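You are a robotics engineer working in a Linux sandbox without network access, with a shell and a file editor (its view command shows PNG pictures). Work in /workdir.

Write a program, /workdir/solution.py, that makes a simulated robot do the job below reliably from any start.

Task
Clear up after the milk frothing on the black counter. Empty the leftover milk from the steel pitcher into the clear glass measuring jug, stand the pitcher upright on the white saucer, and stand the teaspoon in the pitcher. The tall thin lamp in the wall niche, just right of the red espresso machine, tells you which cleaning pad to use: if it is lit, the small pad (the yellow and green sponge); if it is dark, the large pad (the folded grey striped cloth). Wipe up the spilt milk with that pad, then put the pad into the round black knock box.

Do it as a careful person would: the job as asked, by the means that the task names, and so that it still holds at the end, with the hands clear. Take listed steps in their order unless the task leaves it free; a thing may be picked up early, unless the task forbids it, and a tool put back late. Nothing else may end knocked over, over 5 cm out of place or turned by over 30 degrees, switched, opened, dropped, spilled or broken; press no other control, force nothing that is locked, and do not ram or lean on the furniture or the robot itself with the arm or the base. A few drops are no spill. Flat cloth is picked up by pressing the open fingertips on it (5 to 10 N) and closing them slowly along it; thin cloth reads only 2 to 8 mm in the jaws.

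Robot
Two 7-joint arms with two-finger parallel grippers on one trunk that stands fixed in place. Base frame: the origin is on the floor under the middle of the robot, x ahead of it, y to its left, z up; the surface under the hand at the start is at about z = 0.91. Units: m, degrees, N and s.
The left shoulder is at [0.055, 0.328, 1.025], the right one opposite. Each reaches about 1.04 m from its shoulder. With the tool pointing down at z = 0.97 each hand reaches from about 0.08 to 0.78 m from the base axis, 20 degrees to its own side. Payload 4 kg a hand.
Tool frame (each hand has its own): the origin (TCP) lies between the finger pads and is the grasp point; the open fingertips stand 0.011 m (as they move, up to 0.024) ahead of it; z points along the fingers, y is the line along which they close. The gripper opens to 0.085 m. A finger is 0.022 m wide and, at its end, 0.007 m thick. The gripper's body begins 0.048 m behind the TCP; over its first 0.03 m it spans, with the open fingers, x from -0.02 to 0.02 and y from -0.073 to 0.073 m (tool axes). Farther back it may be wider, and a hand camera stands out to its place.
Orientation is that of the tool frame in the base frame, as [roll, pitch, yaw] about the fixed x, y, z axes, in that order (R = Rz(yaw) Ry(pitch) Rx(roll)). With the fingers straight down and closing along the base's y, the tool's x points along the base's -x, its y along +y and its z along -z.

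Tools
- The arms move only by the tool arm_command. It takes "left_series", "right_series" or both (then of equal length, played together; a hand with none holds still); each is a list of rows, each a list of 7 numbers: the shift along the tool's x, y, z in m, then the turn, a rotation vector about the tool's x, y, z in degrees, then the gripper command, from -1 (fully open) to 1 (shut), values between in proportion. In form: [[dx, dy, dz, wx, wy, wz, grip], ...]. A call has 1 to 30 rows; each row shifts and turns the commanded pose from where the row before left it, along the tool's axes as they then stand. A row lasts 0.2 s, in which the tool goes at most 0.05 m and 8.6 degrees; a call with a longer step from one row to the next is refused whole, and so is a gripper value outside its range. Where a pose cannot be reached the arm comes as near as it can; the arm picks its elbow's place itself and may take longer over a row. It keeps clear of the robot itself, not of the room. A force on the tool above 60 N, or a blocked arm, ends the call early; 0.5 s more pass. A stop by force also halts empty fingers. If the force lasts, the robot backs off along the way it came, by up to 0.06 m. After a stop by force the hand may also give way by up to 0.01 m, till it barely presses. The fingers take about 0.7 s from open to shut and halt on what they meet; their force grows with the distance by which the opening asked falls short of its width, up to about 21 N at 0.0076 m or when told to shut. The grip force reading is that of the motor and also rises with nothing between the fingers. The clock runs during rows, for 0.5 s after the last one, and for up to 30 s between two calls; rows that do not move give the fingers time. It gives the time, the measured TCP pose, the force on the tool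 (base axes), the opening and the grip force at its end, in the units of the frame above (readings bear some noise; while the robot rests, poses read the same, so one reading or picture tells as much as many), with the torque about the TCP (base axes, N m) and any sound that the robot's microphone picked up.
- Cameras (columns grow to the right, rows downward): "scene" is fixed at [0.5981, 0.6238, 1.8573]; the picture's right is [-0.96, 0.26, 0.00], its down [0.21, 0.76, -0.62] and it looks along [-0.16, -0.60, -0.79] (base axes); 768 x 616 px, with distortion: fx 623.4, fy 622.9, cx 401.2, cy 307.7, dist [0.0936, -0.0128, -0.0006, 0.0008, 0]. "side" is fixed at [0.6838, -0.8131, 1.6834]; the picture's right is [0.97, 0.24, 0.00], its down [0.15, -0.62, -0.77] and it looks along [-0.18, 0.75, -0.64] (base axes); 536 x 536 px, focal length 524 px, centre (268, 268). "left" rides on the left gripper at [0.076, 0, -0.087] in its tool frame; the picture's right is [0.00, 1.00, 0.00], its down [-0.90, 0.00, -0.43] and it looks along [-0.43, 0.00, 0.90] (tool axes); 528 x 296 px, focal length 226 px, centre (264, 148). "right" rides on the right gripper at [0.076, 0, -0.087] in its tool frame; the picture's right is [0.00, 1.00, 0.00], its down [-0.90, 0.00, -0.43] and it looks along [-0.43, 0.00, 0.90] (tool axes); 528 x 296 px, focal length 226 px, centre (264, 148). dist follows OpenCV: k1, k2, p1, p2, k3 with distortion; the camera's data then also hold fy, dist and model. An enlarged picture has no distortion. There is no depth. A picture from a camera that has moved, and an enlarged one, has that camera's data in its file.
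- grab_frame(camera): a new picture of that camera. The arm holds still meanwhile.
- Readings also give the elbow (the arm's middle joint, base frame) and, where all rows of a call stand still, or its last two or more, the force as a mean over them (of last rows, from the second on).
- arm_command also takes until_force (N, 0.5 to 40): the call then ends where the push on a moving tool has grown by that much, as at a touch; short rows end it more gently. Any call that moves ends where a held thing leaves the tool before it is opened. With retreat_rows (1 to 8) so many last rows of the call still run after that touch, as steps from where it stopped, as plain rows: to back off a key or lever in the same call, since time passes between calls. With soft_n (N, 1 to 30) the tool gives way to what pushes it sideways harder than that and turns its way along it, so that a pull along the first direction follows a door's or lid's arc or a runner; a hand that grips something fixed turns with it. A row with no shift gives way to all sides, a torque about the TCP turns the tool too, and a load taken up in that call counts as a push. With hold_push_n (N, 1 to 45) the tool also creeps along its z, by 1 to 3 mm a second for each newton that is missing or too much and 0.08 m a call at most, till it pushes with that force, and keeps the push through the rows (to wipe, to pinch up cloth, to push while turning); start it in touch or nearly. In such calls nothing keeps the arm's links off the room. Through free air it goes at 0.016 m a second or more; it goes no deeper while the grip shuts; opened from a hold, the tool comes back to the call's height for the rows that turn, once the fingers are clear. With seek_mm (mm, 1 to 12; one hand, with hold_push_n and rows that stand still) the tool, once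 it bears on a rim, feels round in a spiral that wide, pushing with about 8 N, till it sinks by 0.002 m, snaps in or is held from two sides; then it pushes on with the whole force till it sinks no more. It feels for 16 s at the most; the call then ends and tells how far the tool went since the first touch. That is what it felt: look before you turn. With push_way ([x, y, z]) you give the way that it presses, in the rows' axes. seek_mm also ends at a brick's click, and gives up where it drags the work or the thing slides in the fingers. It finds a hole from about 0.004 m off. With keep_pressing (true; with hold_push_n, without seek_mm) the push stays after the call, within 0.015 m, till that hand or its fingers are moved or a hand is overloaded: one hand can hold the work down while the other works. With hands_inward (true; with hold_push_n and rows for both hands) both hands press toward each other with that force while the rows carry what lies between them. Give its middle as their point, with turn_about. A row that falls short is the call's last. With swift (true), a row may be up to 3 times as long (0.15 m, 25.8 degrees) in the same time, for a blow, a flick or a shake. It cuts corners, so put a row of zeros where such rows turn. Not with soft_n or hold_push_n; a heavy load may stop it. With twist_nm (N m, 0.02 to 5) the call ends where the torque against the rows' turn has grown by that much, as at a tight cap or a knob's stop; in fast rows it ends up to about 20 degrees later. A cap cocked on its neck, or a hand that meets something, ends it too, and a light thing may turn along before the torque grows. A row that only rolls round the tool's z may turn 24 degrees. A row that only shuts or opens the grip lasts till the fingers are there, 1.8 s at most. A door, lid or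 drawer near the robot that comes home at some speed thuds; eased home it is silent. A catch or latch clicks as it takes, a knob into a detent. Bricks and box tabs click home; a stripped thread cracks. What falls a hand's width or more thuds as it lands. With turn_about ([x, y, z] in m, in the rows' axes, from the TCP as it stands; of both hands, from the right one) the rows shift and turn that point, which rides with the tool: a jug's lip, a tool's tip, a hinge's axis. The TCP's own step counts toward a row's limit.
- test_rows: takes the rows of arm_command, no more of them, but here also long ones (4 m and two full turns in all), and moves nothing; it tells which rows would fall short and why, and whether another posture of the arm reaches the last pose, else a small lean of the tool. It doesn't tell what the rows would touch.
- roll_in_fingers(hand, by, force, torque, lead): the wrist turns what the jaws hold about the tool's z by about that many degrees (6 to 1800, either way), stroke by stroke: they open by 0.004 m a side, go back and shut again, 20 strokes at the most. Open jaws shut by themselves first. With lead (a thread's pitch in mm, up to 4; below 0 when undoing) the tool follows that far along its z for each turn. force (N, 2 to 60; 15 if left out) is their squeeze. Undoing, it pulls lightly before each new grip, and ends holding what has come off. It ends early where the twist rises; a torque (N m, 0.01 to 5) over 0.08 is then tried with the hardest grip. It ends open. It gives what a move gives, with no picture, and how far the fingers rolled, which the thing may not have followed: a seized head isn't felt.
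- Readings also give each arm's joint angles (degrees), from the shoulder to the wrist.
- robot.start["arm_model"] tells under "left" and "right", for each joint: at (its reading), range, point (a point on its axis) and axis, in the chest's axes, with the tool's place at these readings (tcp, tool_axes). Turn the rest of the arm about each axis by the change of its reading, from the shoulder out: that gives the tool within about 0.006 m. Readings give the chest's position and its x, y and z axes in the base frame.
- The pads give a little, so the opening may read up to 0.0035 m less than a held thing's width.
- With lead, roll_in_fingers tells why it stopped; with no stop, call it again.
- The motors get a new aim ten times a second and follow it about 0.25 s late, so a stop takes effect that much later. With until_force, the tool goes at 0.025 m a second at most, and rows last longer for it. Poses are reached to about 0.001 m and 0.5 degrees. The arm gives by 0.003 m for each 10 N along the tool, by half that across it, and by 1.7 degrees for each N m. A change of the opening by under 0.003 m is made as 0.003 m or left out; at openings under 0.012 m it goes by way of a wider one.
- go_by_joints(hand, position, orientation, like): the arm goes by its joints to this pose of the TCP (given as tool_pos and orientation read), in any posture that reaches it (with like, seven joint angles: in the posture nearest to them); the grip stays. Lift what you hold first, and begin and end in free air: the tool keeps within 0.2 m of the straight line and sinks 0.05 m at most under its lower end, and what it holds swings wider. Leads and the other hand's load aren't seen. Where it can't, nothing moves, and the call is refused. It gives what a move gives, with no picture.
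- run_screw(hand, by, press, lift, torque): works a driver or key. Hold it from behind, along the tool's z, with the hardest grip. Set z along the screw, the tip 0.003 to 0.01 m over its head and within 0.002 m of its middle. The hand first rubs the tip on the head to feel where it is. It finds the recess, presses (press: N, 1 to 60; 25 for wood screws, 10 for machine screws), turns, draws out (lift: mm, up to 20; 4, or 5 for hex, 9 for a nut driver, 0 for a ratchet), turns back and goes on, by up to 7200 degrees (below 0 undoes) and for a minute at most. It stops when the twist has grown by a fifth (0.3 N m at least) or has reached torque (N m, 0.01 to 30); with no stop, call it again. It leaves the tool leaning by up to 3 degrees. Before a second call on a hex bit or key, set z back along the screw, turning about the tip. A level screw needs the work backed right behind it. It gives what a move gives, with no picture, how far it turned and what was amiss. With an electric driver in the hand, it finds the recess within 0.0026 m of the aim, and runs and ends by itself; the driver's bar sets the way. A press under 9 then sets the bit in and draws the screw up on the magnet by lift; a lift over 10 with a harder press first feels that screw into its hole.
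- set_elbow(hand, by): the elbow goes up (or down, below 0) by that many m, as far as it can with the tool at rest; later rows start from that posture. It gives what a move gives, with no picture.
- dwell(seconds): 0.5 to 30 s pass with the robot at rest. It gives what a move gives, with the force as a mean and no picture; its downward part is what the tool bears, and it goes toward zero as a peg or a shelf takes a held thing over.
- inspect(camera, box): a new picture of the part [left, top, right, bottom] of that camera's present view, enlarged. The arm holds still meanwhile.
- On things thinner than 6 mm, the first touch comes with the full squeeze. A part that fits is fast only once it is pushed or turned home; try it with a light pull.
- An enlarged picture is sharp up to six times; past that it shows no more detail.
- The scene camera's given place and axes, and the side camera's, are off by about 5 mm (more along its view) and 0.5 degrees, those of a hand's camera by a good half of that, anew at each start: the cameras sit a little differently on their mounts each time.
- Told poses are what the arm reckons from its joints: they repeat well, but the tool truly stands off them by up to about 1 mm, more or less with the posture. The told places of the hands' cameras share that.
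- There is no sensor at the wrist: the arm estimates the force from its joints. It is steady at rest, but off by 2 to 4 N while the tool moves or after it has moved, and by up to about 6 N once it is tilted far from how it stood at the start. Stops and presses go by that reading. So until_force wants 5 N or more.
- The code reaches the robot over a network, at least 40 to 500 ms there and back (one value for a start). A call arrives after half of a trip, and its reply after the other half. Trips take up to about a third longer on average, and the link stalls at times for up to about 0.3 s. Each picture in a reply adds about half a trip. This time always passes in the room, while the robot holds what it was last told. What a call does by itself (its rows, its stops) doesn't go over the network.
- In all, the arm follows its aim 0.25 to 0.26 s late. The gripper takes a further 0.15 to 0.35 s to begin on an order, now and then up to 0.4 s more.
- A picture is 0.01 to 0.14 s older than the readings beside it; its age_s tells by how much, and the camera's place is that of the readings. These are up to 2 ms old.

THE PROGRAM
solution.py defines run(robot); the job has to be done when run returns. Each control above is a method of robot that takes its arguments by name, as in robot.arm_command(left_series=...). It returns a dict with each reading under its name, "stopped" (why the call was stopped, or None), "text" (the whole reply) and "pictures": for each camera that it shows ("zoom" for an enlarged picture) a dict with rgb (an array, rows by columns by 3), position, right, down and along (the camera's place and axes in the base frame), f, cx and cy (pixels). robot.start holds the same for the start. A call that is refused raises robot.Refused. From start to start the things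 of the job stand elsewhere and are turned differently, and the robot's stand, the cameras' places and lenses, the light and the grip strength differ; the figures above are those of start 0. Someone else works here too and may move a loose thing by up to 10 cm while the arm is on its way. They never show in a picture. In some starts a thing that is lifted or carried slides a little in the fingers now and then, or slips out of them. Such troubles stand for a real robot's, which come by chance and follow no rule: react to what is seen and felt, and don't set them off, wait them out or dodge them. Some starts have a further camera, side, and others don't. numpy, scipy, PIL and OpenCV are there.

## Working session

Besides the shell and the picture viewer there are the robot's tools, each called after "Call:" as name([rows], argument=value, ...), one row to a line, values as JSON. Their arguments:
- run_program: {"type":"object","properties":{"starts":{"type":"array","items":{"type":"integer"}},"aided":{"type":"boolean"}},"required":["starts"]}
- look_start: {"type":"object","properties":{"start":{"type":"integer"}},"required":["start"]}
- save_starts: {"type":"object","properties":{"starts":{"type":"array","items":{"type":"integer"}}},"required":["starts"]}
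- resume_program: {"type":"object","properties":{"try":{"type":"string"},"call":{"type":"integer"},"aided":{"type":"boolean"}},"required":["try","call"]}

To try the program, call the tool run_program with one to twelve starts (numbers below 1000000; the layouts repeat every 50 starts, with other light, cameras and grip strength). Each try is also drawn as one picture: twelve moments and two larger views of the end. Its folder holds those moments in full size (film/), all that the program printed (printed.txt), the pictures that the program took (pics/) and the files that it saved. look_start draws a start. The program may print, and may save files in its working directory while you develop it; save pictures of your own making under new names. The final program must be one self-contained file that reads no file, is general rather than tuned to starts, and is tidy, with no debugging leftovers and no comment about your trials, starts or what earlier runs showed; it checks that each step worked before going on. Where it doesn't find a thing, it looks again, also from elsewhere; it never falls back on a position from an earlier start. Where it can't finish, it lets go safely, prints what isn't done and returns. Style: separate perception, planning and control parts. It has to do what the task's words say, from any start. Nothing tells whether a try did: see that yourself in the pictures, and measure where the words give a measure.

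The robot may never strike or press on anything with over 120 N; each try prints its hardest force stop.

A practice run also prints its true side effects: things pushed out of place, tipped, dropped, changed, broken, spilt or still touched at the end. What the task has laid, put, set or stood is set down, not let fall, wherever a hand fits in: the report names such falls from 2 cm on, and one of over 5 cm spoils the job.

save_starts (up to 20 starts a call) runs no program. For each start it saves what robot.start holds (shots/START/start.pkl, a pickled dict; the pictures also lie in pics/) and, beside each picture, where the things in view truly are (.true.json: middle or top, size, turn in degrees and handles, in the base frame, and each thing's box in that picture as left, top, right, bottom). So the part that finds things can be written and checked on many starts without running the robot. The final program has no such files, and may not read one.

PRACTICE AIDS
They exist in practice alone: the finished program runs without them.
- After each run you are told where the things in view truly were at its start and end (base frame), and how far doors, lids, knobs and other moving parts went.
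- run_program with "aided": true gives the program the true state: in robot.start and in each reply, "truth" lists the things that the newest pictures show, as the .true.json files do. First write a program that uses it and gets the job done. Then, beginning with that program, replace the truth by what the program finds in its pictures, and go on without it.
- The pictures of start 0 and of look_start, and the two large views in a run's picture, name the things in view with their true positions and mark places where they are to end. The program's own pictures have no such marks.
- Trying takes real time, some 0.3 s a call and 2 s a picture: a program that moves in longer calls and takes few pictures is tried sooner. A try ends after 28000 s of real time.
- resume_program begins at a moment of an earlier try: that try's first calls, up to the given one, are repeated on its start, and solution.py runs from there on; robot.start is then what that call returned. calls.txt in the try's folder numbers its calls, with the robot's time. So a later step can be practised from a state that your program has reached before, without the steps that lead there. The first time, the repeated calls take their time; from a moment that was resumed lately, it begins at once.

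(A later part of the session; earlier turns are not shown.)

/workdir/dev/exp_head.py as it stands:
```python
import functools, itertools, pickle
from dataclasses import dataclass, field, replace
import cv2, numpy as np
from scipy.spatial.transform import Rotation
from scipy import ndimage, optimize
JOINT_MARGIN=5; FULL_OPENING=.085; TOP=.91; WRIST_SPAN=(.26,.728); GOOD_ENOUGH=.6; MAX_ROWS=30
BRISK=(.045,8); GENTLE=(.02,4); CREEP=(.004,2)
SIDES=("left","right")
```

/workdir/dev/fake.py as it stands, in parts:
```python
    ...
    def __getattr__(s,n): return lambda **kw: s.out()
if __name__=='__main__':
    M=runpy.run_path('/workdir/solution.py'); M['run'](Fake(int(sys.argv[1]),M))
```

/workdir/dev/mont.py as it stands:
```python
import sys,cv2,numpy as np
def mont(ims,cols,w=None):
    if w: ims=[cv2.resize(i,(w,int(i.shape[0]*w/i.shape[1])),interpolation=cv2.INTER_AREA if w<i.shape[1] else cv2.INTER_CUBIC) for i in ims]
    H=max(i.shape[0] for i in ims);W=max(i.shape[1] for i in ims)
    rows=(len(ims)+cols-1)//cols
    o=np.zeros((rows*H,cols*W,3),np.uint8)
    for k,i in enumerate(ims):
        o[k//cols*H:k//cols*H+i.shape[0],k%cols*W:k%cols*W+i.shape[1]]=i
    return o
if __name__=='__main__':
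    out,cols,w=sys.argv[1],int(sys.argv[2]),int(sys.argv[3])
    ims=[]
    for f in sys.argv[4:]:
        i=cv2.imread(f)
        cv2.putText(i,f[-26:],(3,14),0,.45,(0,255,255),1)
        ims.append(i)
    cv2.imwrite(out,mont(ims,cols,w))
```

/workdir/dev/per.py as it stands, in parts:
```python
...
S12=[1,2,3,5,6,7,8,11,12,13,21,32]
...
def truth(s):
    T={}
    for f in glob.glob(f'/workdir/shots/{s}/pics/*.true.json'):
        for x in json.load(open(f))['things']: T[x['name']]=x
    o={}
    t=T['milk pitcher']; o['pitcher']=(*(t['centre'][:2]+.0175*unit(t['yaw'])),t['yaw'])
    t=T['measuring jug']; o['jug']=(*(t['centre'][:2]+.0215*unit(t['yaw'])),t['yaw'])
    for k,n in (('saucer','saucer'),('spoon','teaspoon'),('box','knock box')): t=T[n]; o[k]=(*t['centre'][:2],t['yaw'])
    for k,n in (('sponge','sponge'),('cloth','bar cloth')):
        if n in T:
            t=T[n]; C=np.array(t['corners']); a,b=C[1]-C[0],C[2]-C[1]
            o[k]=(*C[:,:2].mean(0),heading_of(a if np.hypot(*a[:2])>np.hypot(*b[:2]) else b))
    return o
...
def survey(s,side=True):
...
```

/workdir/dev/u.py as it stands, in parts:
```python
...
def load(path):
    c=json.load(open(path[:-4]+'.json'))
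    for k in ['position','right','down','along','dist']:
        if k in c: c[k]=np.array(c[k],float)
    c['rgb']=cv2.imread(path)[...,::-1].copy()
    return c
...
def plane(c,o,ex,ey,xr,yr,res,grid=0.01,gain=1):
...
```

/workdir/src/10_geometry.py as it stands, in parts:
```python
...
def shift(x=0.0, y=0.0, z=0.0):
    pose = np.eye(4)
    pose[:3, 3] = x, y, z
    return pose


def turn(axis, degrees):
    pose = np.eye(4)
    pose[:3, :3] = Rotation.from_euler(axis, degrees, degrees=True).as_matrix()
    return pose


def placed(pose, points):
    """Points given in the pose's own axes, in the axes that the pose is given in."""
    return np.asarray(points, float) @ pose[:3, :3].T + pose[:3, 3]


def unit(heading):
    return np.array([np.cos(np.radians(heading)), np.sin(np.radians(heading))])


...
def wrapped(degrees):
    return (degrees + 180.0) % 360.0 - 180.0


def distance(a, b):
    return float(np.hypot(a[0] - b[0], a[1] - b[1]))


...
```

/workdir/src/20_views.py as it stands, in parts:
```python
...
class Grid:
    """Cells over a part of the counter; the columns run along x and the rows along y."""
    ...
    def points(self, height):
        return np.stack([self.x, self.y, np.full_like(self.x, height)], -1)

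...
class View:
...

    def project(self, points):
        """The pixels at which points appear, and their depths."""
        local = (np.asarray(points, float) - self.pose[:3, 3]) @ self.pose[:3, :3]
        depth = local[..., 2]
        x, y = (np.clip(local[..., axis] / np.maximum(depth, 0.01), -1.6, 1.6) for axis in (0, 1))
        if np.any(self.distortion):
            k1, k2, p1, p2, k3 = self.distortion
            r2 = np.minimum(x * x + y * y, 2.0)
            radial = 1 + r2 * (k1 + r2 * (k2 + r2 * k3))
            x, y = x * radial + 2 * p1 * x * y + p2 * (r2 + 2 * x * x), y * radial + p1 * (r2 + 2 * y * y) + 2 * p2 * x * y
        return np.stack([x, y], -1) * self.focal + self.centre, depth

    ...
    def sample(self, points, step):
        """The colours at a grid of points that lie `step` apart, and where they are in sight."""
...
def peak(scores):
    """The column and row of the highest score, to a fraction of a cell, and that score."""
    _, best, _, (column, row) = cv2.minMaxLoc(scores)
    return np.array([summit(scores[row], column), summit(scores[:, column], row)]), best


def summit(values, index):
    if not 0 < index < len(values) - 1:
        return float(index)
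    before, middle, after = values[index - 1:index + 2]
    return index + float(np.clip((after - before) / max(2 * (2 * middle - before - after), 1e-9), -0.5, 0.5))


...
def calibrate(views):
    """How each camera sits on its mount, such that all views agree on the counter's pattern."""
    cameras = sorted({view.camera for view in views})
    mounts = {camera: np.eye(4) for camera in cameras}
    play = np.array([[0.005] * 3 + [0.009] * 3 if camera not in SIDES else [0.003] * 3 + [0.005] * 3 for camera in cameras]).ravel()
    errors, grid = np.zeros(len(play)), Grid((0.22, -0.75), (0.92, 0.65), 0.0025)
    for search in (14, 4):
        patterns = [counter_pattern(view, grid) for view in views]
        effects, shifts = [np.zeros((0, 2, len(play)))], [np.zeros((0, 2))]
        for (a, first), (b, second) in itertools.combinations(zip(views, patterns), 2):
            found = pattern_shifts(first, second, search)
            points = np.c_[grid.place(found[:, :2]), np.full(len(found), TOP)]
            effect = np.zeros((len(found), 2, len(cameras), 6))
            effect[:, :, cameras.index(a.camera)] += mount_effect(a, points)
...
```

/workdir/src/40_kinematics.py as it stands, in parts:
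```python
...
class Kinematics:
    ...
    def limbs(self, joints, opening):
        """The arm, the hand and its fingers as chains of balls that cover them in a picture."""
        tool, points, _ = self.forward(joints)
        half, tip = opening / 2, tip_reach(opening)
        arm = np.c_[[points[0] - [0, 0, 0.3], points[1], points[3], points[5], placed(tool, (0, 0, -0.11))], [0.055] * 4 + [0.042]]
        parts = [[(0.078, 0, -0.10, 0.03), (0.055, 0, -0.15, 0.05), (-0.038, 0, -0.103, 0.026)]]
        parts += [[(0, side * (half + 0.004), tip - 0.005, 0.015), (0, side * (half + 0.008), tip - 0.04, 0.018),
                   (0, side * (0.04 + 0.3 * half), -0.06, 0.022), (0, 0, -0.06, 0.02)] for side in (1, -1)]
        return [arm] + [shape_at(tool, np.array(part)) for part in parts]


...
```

View /workdir/dev/m.png

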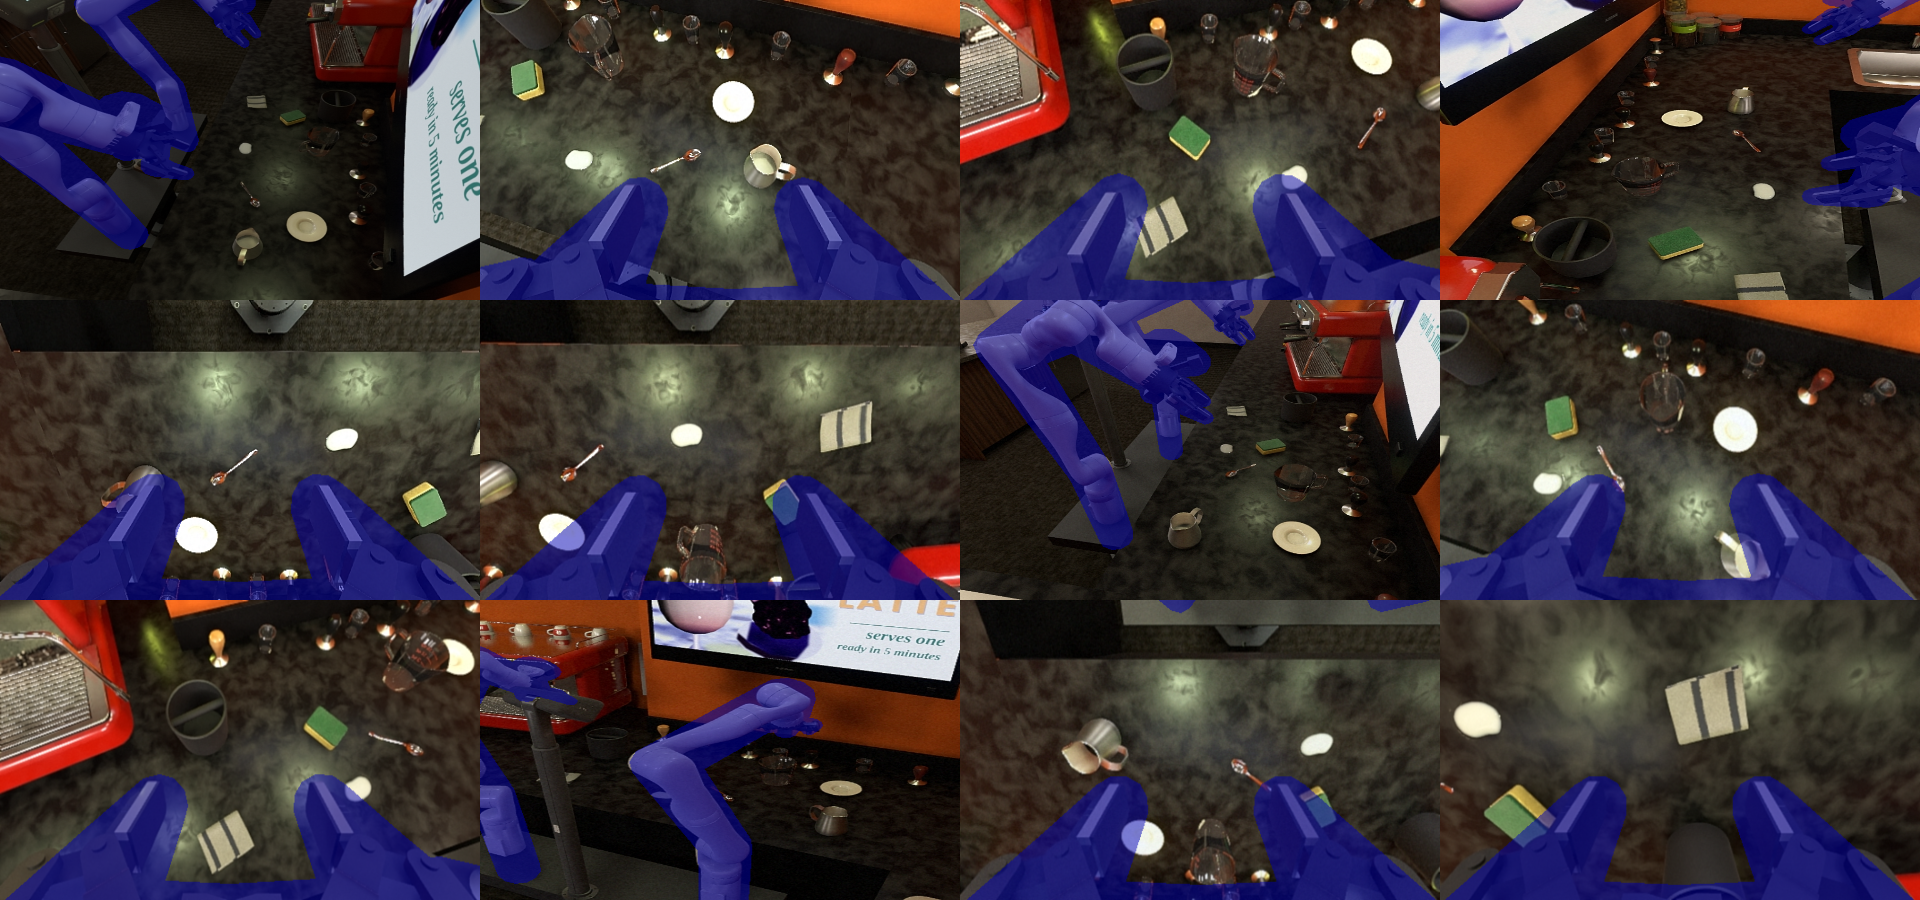

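```bash
cd /workdir; python3 - <<'E'
p='/workdir/src/20_views.py'; s=open(p).read()
s=s.replace("""    play = np.array([[0.005] * 3 + [0.009] * 3 if camera not in SIDES else [0.003] * 3 + [0.005] * 3 for camera in cameras]).ravel()
""","""    play = np.outer([0.6 if camera in SIDES else 1.0 for camera in cameras], [0.004, 0.004, 0.008, 0.008, 0.008, 0.008]).ravel()
""")
open(p,'w').write(s)
p='/workdir/src/40_kinematics.py'; s=open(p).read()
s=s.replace("tip - 0.005, 0.015), (0, side * (half + 0.008), tip - 0.04, 0.018)","tip - 0.006, 0.012), (0, side * (half + 0.008), tip - 0.04, 0.015)")
open(p,'w').write(s)
E
cat > /tmp/t3.py <<'E'
exec(open('/workdir/dev/per.py').read())
D={s:survey(s) for s in S12}
pickle.dump(D,open('/tmp/D.pkl','wb'))
E
python3 /tmp/t3.py; cat > /tmp/t4.py <<'E'
exec(open('/workdir/dev/per.py').read())
D=pickle.load(open('/tmp/D.pkl','rb'))
names={'pitcher':'milk pitcher','jug':'measuring jug','spoon':'teaspoon','box':'knock box'}
def avg(k,z,R=.1,step=.0005):
    g=Grid((-R,-R),(R,R),step); A=0;E=0;N=0
    for s,(V0,V1,Z,m) in D.items():
        T=truth(s)
        if k not in T: continue
        P=shift(*T[k][:2])@turn('z',T[k][2])
        for v in ([Z[q] for q in Z if q.endswith(':'+names[k])] if k in names else V1):
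            rgb,seen=v.sample(placed(P,g.points(z)),step)
            l=cv2.GaussianBlur(np.sqrt(rgb),(0,0),1); m2=(cv2.Sobel(l,-1,1,0)**2+cv2.Sobel(l,-1,0,1)**2).sum(2); e=m2/(m2+12*np.median(m2)+1e-6)
            A=A+rgb*seen[...,None]; E=E+e*seen; N=N+seen
    A=A/np.maximum(N,1)[...,None]; E=E/np.maximum(N,1)
    return [(255*np.clip(A[::-1,:,::-1],0,1)**.7).astype('u1'),cv2.cvtColor((255*E[::-1]).astype('u1'),cv2.COLOR_GRAY2BGR)]
if __name__=='__main__':
  ims=[]
  for k,z in eval(sys.argv[1]):
    im=avg(k,z)[1 if k not in('sponge','cloth') else 0].copy()
    for t in range(0,401,20):
        for (a,b) in (((t,0),(t,400)),((0,t),(400,t))):
            ov=im.copy(); cv2.line(ov,a,b,(0,255,255) if t%100==0 else (255,128,0),1); im=cv2.addWeighted(im,.8,ov,.2,0)
    cv2.putText(im,f'{k} {z}',(3,14),0,.5,(0,255,0),1); ims.append(im)
  cv2.imwrite('/workdir/dev/m.png',mont(ims,4,480))
E
python3 /tmp/t4.py "[('pitcher',1.007),('pitcher',1.003),('pitcher',.998),('pitcher',.925),('jug',1.021),('jug',1.010),('jug',.912),('spoon',.917),('box',1.03),('box',1.01),('saucer',.926),('sponge',.939)]"
```

```text
(no output)
```

View /workdir/dev/m.png

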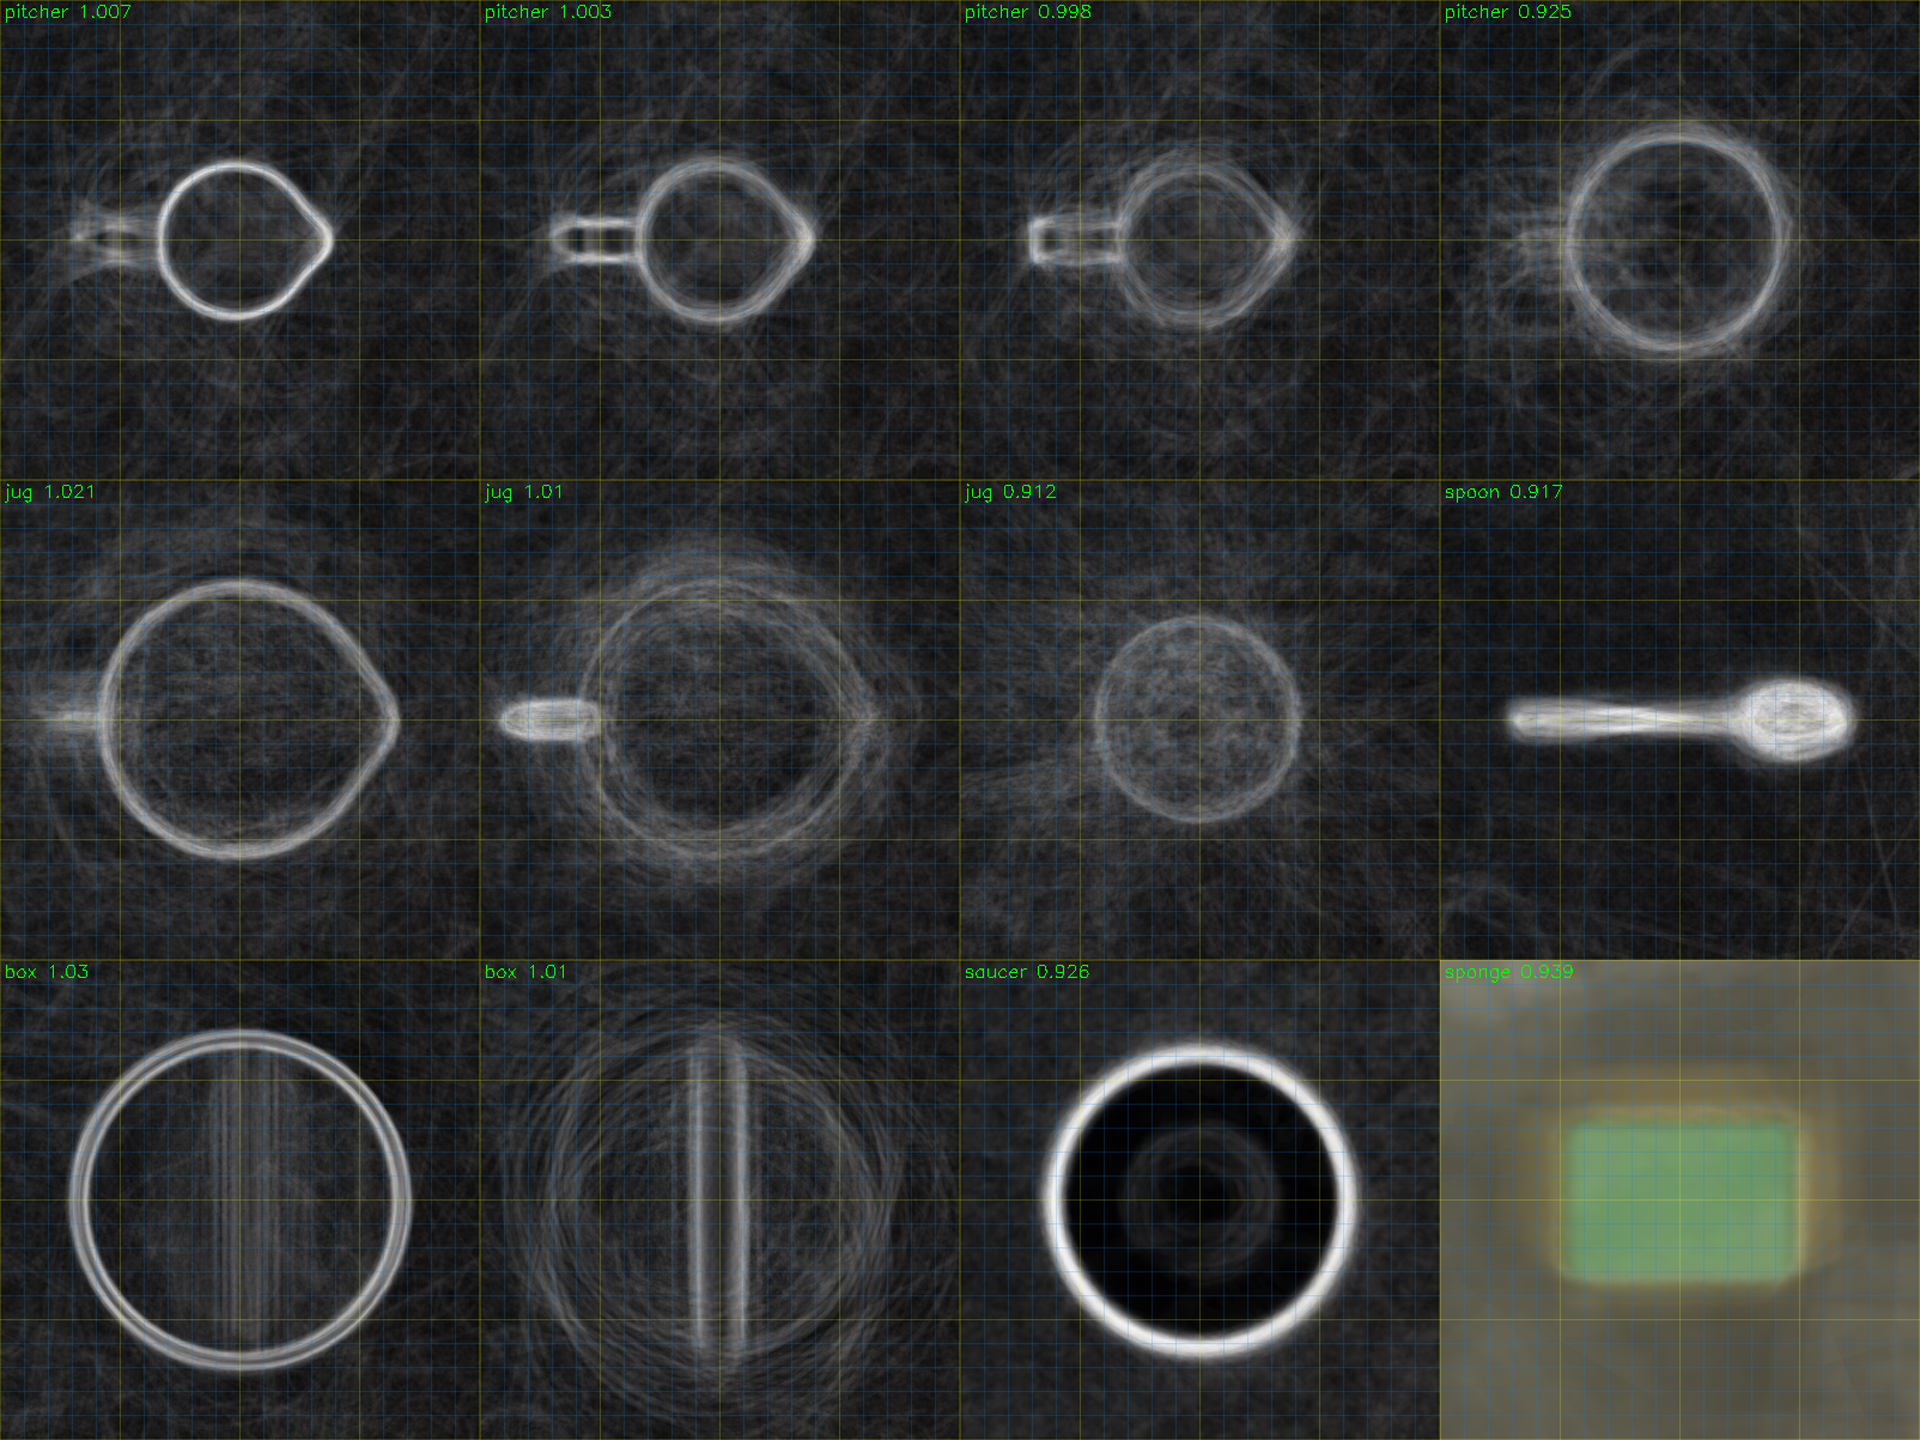

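```bash
cd /workdir; sed -i 's/+.0175\*unit/+.0165*unit/; s/+.0215\*unit/+.0205*unit/' dev/per.py; cat > src/25_finding.py <<'E'
# ---------------------------------------------------------------- perception: finding things

def arc(radius, start=0, end=360, centre=(0, 0)):
    """Points on a circle, or on an ellipse where the radius is a pair."""
    return np.array([centre + np.multiply(radius, unit(angle)) for angle in np.linspace(start, end, 49)])


def oblong(length, width):
    return np.array([(1, 1), (-1, 1), (-1, -1), (1, -1), (1, 1)]) * (length / 2, width / 2)


def spouted(radius, spread, tip):
    return np.vstack([(tip, 0), arc(radius, spread, 360 - spread), (tip, 0)])


def rails(start, end, half_width):
    return [np.array([(start, side * half_width), (end, side * half_width)]) for side in (1, -1)]


def greenness(rgb, _):
    return np.clip(((rgb[..., 1] - np.maximum(rgb[..., 0], rgb[..., 2])) / (rgb[..., 1] + 0.03) - 0.12) / 0.12, 0, 1)


def yellowness(rgb, _):
    red, green, blue = np.moveaxis(rgb, -1, 0)
    return np.clip(((green - blue) / (green + 0.1) - 0.3) / 0.1, 0, 1) * (red > green) * (red < 1.6 * green)


def lightness(rgb, counter_level):
    return np.clip((rgb.max(-1) / counter_level - 1.4) / 1.2, 0, 1)


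@dataclass
class Look:
    """A thing as seen from above, in its own axes.

    `edges` are outlines by their height over its foot; `face` is a height, an outline and the tint within it.
    It looks the same again after `period` degrees, and is believed from the score `enough` on.
    """
    size: float
    period: int
    enough: float
    edges: dict
    face: tuple = None


SPOON_OUTLINE = np.vstack([(-0.069, -0.005), (0.022, -0.0025), arc((0.023, 0.0145), -170, 170, (0.046, 0)),
                           (0.022, 0.0025), (-0.069, 0.005), (-0.069, -0.005)])
LOOKS = {
    "pitcher": Look(0.075, 360, 0.3, {0.097: [spouted(0.032, 42, 0.0395)], 0.092: rails(-0.061, -0.034, 0.0075)},
                    (0.090, arc(0.03), lightness)),
    "jug": Look(0.095, 360, 0.15, {0.111: [spouted(0.0555, 35, 0.067)], 0.100: rails(-0.087, -0.06, 0.006), 0.002: [arc(0.042)]}),
    "knock box": Look(0.075, 180, 0.2, {0.120: [arc(0.070), arc(0.065)], 0.100: rails(-0.055, 0.055, 0.0095) * 2}),
    "saucer": Look(0.065, 0, 0.5, {0.016: [arc(0.061)]}, (0.016, arc(0.061), lightness)),
    "spoon": Look(0.075, 360, 0.3, {0.007: [SPOON_OUTLINE]}, (0.007, SPOON_OUTLINE, lightness)),
    "sponge": Look(0.06, 180, 0.4, {0.029: [oblong(0.093, 0.063)]}, (0.029, oblong(0.093, 0.063), greenness)),
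    "cloth": Look(0.075, 180, 0.4, {0.008: [oblong(0.11, 0.087)]}, (0.008, oblong(0.11, 0.087), lightness)),
}


@dataclass
class Sighting:
    """Where a thing stands: its foot's middle, the heading of its own x axis, and how well it matched."""
    place: np.ndarray
    yaw: float
    score: float

    @property
    def pose(self):
        return shift(*self.place) @ turn("z", self.yaw)


def edge_field(rgb, seen):
    """How clearly, and in which direction, an edge runs through each cell; doubled angles make it two-sided."""
    smooth = cv2.GaussianBlur(np.sqrt(rgb), (0, 0), 0.7)
    dx, dy = cv2.Sobel(smooth, -1, 1, 0), cv2.Sobel(smooth, -1, 0, 1)
    xx, yy, xy = (cv2.transform(product, np.ones((1, 3))) for product in (dx * dx, dy * dy, dx * dy))
    return np.dstack([yy - xx, -2 * xy]) / (xx + yy + 6 * np.median((xx + yy)[seen]) + 1e-5)[..., None]


def fused(views, grid, height, measure):
    """The mean of a measure over the views that see each cell of a level plane."""
    points, total, count = grid.points(height), 0.0, 0
    for view in views:
        rgb, seen = view.sample(points, grid.step)
        if seen.any():
            total, count = total + measure(view, rgb, seen) * seen[..., None], count + seen[..., None]
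    return np.float32(total / np.maximum(count, min(len(views), 1.5))) if np.any(count) else None


def templates(look, yaw, step):
    """The look drawn into cells at one heading, layer by layer; a perfect match scores 1."""
    half = int(look.size / step) + 3
    spin = turn("z", yaw)[:2, :2].T / step
    layers, length = [], 0.0
    for lines in look.edges.values():
        layer = np.zeros((2 * half + 1, 2 * half + 1, 2), np.float32)
        for line in lines:
            corners = line @ spin + half
            marks = np.r_[0, np.cumsum(np.linalg.norm(np.diff(corners, axis=0), axis=1))]
            dense = np.array([np.interp(np.arange(0, marks[-1], 0.25), marks, axis) for axis in corners.T]).T
            doubled = 2 * np.arctan2(*np.gradient(dense, axis=0).T[::-1])
            np.add.at(layer, tuple(np.rint(dense).astype(int).T[::-1]), np.c_[np.cos(doubled), np.sin(doubled)])
            length += len(dense)
        layers.append(layer)
    layers = [layer / length for layer in layers]
    if look.face is None:
        return layers
    inside = np.zeros((2 * half + 1,) * 2, np.uint8)
    cv2.fillPoly(inside, [np.rint((look.face[1] @ spin + half) * 16).astype(np.int32)], 1, shift=4)
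    band = cv2.dilate(inside, cv2.getStructuringElement(cv2.MORPH_ELLIPSE, (2 * int(0.012 / step) + 1,) * 2)) - inside
    return [0.5 * layer for layer in layers] + [np.float32(0.5 * inside / inside.sum() - 0.4 * band / band.sum())[..., None]]


def match(look, views, low, high, foot, step, yaws, taken=()):
    """The best place for a look between two corners, away from the `taken` places, or None out of sight."""
    margin = (int(look.size / step) + 3) * step
    grid = Grid(np.subtract(low, margin), np.add(high, margin), step)
    evidence = [fused(views, grid, foot + height, lambda _, rgb, seen: edge_field(rgb, seen)) for height in look.edges]
    if look.face:
        height, _, tint = look.face
        evidence.append(fused(views, grid, foot + height, lambda view, rgb, _: tint(rgb, view.counter_level)[..., None]))
    if any(layer is None for layer in evidence):
        return None
    evidence = [cv2.GaussianBlur(layer, (0, 0), 0.6) for layer in evidence]
    peaks = []
    for yaw in yaws:
        scores = sum(cv2.matchTemplate(layer, template, cv2.TM_CCORR) for layer, template in zip(evidence, templates(look, yaw, step)))
        for place in taken:
            cv2.circle(scores, np.rint((np.array(place[:2]) - low) / step).astype(int).tolist(), int(0.06 / step), -1.0, -1)
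        peaks.append(peak(scores))
    scores = np.array([score for _, score in peaks])
    best = int(scores.argmax())
    yaw = np.interp(summit(scores, best), np.arange(len(yaws)), yaws)
    return Sighting(np.r_[low + step * peaks[best][0], foot], float(wrapped(yaw)), float(scores[best]))


def search(look, views, low, high, foot=TOP, taken=()):
    """A rough sighting anywhere between two corners."""
    yaws = np.arange(0, look.period, 6 if look is LOOKS["spoon"] else 12) if look.period else [0]
    return match(look, views, np.array(low), np.array(high), foot, 0.002, yaws, taken)


def refine(look, views, rough):
    """An exact sighting near a rough one."""
    yaws = rough.yaw + np.arange(-18, 19, 3) if look.period else [0]
    return match(look, views, rough.place[:2] - 0.01, rough.place[:2] + 0.01, rough.place[2], 0.001, yaws)


E
python3 - <<'E'
p='/workdir/src/20_views.py'; s=open(p).read()
s=s.replace('''    def project(self, points):''','''    @functools.cached_property
    def counter_level(self):
        """How bright the bare counter comes out."""
        rgb, seen = self.sample(Grid(*WORK_AREA, 0.01).points(TOP), 0.0)
        return max(float(np.percentile(rgb.max(-1)[seen], 35)), 0.04) if seen.any() else 0.2

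    def project(self, points):''')
open(p,'w').write(s)
E
echo 'WORK_AREA=((.24,-.66),(.86,.60))' >> dev/exp_head.py
sed -i "s/for k,n in (('saucer','saucer'),('spoon','teaspoon'),('box','knock box')): t=T\[n\]; o\[k\]=(\*t\['centre'\]\[:2\],t\['yaw'\])/for k,n in (('saucer','saucer'),('spoon','teaspoon'),('knock box','knock box')): t=T[n]; o[k]=(*t['centre'][:2],t['yaw']+90*(k=='knock box'))/" dev/per.py
cat > /tmp/t5.py <<'E'
exec(open('/workdir/dev/per.py').read())
cv2.setNumThreads(1)
D=pickle.load(open('/tmp/D.pkl','rb'))
names={'pitcher':'milk pitcher','jug':'measuring jug','spoon':'teaspoon','knock box':'knock box'}
def err(k,r,T):
    p=LOOKS[k].period or 1e-9
    return '%5.1f %5.1f %4.0f s%.2f'%(*(1000*(r.place[:2]-T[:2])),(r.yaw-T[2]+p/2)%p-p/2,r.score)
for k in sys.argv[1].split(','):
  look=LOOKS[k]; print(k)
  for s,(V0,V1,Z,m) in D.items():
    T=truth(s); V=[v for v in V1 if v.camera!='side']; t=time.time()
    r=search(look,V,*WORK_AREA); t=time.time()-t
    r2=search(look,V,*WORK_AREA,taken=[T[k]])
    z=[Z[q] for q in Z if q.endswith(':'+names[k]) and not q.startswith('side')] if k in names else V
    f=refine(look,z,r)
    print(' ',s,'%.1fs'%t,err(k,r,T[k]),'| 2nd %.2f'%r2.score,min(T,key=lambda n:distance(T[n],r2.place)+9*(distance(T[n],r2.place)>.06)) if min(distance(T[n],r2.place) for n in T)<.06 else r2.place[:2].round(2),'|',err(k,f,T[k]))
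E
(python3 /tmp/t5.py "pitcher,jug,saucer" > /tmp/o1 &  python3 /tmp/t5.py "knock box,spoon,sponge,cloth" > /tmp/o2; wait); cat /tmp/o1 /tmp/o2
```

```text
pitcher
  1 1.3s   2.6   0.1   -1 s0.66 | 2nd 0.30 [0.71 0.6 ] |   1.4  -0.1    1 s0.66
  2 1.4s  -0.1  -2.5    4 s0.55 | 2nd 0.29 cloth |  -0.7  -1.6    0 s0.43
  3 1.2s  -0.6  -1.1    4 s0.52 | 2nd 0.36 sponge |  -0.5  -0.3   -0 s0.58
  5 1.2s   0.8  -2.3   -3 s0.49 | 2nd 0.25 [ 0.25 -0.55] |  -0.4  -1.4    0 s0.61
  6 1.6s  -1.4  -2.1   -4 s0.60 | 2nd 0.28 sponge |  -1.9  -0.9   -0 s0.65
  7 1.2s   1.0  -0.6    5 s0.56 | 2nd 0.31 sponge |   0.9  -0.8    1 s0.64
  8 1.4s  -0.9  -2.1    3 s0.45 | 2nd 0.38 [0.84 0.28] |  -1.5  -2.2   -1 s0.52
  11 1.3s   0.0  -2.0    3 s0.63 | 2nd 0.27 sponge |  -0.7  -1.6    0 s0.65
  12 1.3s   0.3   1.4   -4 s0.56 | 2nd 0.31 sponge |   0.8   1.2   -0 s0.68
  13 1.5s   0.1  -1.4   -4 s0.50 | 2nd 0.32 [ 0.4  -0.18] |   1.9  -2.3    0 s0.57
  21 1.3s   1.1  -0.1   -6 s0.47 | 2nd 0.35 [0.4  0.19] |   1.5   0.0   -0 s0.61
  32 1.2s  -0.2  -1.0    3 s0.50 | 2nd 0.29 [0.71 0.6 ] |   0.1  -0.3   -0 s0.66
jug
  1 1.9s   3.4   2.8   -1 s0.34 | 2nd 0.19 [0.42 0.45] |   2.3   3.0    1 s0.38
  2 1.8s   1.7  -0.5    0 s0.27 | 2nd 0.19 [ 0.64 -0.3 ] |   1.0  -0.5   -0 s0.36
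  3 1.9s  -0.1   2.7    2 s0.25 | 2nd 0.21 pitcher |   1.2   0.8   -1 s0.38
  5 1.8s   2.5  -0.9    0 s0.24 | 2nd 0.20 knock box |   1.9  -1.5    1 s0.37
  6 1.9s  -0.2  -0.9    0 s0.34 | 2nd 0.17 sponge |  -0.2  -0.3    0 s0.39
  7 1.8s   3.6   0.3   -2 s0.30 | 2nd 0.21 saucer |   1.8  -0.6    0 s0.40
  8 1.9s  -0.2  -1.0   -1 s0.28 | 2nd 0.18 pitcher |   0.2  -1.5    0 s0.36
  11 1.8s   1.2  -1.2   -0 s0.30 | 2nd 0.17 [ 0.71 -0.27] |   0.8  -1.3   -1 s0.42
  12 1.8s   1.7  -0.2    2 s0.33 | 2nd 0.23 [ 0.58 -0.35] |   1.6  -0.8    2 s0.44
  13 1.8s   2.1   0.1    2 s0.29 | 2nd 0.18 [ 0.59 -0.11] |   2.7   0.7   -1 s0.35
  21 2.1s   3.4   1.0    0 s0.29 | 2nd 0.20 sponge |   2.5   0.9   -0 s0.36
  32 1.7s   1.6   1.4    0 s0.33 | 2nd 0.22 saucer |   1.4  -0.5   -2 s0.38
saucer
  1 0.2s   1.6  -0.2   -0 s0.94 | 2nd 0.42 sponge |   1.7  -0.4   -0 s0.94
  2 0.2s   0.5   2.0    0 s0.93 | 2nd 0.36 sponge |   0.4   2.0    0 s0.94
  3 0.2s  -0.5  -0.6    0 s0.92 | 2nd 0.47 sponge |  -0.4  -0.8    0 s0.93
  5 0.2s   0.8  -0.8   -0 s0.87 | 2nd 0.38 sponge |   0.7  -0.7   -0 s0.87
  6 0.2s  -2.4   0.3    0 s0.94 | 2nd 0.38 cloth |  -2.4   0.3    0 s0.94
  7 0.2s   1.2  -0.4    0 s0.93 | 2nd 0.38 cloth |   1.3  -0.5    0 s0.93
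  8 0.2s   0.2  -2.5    0 s0.81 | 2nd 0.45 sponge |   0.2  -2.7    0 s0.81
  11 0.2s  -0.3  -0.4    0 s0.88 | 2nd 0.41 sponge |  -0.2  -0.5    0 s0.88
  12 0.3s   1.9   3.2    0 s0.89 | 2nd 0.40 sponge |   1.9   3.1    0 s0.89
  13 0.2s   2.2   0.3    0 s0.93 | 2nd 0.40 sponge |   2.2   0.5    0 s0.93
  21 0.2s   1.5   0.1    0 s0.93 | 2nd 0.39 cloth |   1.6  -0.2    0 s0.94
  32 0.2s   0.1  -2.1    0 s0.86 | 2nd 0.42 cloth |   0.1  -2.1    0 s0.86
knock box
  1 0.7s   0.0   0.7    1 s0.62 | 2nd 0.14 pitcher |  -0.7   1.0   -1 s0.76
  2 0.6s  -0.7   1.0    0 s0.62 | 2nd 0.16 cloth |  -0.9   0.6    0 s0.74
  3 0.6s  -1.8   0.3    0 s0.61 | 2nd 0.19 [0.35 0.04] |  -1.8   0.5    1 s0.70
  5 0.7s   2.3   1.0   -3 s0.61 | 2nd 0.15 [ 0.43 -0.21] |   2.2   0.5   -0 s0.76
  6 0.7s  -0.1   0.5   -3 s0.58 | 2nd 0.14 cloth |  -0.4  -0.2   -1 s0.67
  7 0.6s  -2.0  -1.0    1 s0.56 | 2nd 0.15 [ 0.28 -0.44] |  -2.2  -0.6   -0 s0.74
  8 0.6s   0.4   1.4   -2 s0.57 | 2nd 0.13 [0.61 0.6 ] |   0.2   2.2    1 s0.75
  11 0.7s   0.2   0.3    1 s0.63 | 2nd 0.19 cloth |   0.2  -0.1    1 s0.79
  12 0.7s  -0.1   2.0   -1 s0.61 | 2nd 0.15 [ 0.86 -0.65] |  -0.3   1.4   -0 s0.76
  13 0.7s  -0.2   1.1    1 s0.65 | 2nd 0.16 [ 0.39 -0.17] |   0.1   0.8    0 s0.82
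  21 0.7s  -1.0   1.0   -1 s0.57 | 2nd 0.15 [0.45 0.14] |  -0.8   0.6    1 s0.72
  32 0.6s   0.2   0.5   -2 s0.62 | 2nd 0.13 [0.42 0.36] |   0.1   0.7   -1 s0.77
spoon
  1 1.3s   2.1  -1.8    1 s0.64 | 2nd 0.33 [0.47 0.45] |   1.4  -0.4    1 s0.63
  2 1.2s  -0.9  -2.3    3 s0.57 | 2nd 0.37 pitcher |  -1.7  -2.4    3 s0.61
  3 1.5s  -0.5  -1.2    1 s0.60 | 2nd 0.38 sponge |  -1.0  -0.9    3 s0.56
  5 1.3s   0.5  -1.5   -1 s0.63 | 2nd 0.32 pitcher |  -0.7  -2.2   -1 s0.67
  6 1.5s  -0.3  -1.3   -4 s0.62 | 2nd 0.34 [ 0.86 -0.18] |  -1.0  -1.3   -5 s0.64
  7 1.3s   1.8  -1.4    2 s0.53 | 2nd 0.33 cloth |   0.0  -3.3    2 s0.52
  8 1.3s  -2.5  -2.5    1 s0.56 | 2nd 0.38 [ 0.85 -0.65] |   0.7   1.1   -1 s0.55
  11 1.3s  -0.5  -3.5   -2 s0.63 | 2nd 0.36 cloth |  -0.8  -3.6   -2 s0.62
  12 1.5s   0.8  -1.8   -2 s0.67 | 2nd 0.34 [ 0.86 -0.06] |   1.0  -2.1   -2 s0.69
  13 1.3s   1.9  -2.1   -1 s0.62 | 2nd 0.34 pitcher |   1.6  -2.2   -1 s0.68
  21 1.3s  -1.0   2.4    1 s0.56 | 2nd 0.35 sponge |  -0.0   1.4    1 s0.55
  32 1.2s  -1.6   0.7   -2 s0.43 | 2nd 0.35 [ 0.86 -0.06] |  -0.8   0.1   -2 s0.56
sponge
  1 0.7s   0.6   2.1   -1 s0.74 | 2nd 0.20 [0.43 0.43] |   0.6   2.2   -0 s0.76
  2 0.8s  -0.1   0.2   -0 s0.68 | 2nd 0.21 cloth |  -0.3  -0.8    0 s0.77
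  3 0.7s  -2.8   1.4    2 s0.78 | 2nd 0.18 [0.28 0.16] |  -3.1   1.7    0 s0.79
  5 0.7s  -0.4   1.0    1 s0.71 | 2nd 0.17 [0.38 0.05] |  -0.4   2.1   -0 s0.75
  6 0.6s  -2.4   2.0    0 s0.72 | 2nd 0.20 cloth |  -2.7   2.9   -0 s0.72
  7 0.7s  -0.5   1.1   -1 s0.76 | 2nd 0.17 cloth |  -0.6   1.2   -1 s0.77
  8 0.7s   0.5   2.1    1 s0.69 | 2nd 0.17 cloth |   0.4   2.9   -0 s0.72
  11 0.7s   0.0   0.5    1 s0.72 | 2nd 0.26 cloth |   1.1   0.3   -0 s0.76
  12 0.7s  -0.1   0.4    1 s0.71 | 2nd 0.20 cloth |  -0.8  -0.0    1 s0.77
  13 0.6s   0.0   0.5   -1 s0.69 | 2nd 0.15 [0.52 0.21] |  -0.5   0.7   -0 s0.72
  21 0.7s  -0.5   2.2    2 s0.71 | 2nd 0.18 cloth |  -0.4   2.8    0 s0.73
  32 0.6s   0.0   1.9    1 s0.70 | 2nd 0.19 cloth |  -0.7   2.2    0 s0.75
clothTraceback (most recent call last):
  File "/tmp/t5.py", line 13, in <module>
    r2=search(look,V,*WORK_AREA,taken=[T[k]])
                                       ~^^^
KeyError: 'cloth'
```

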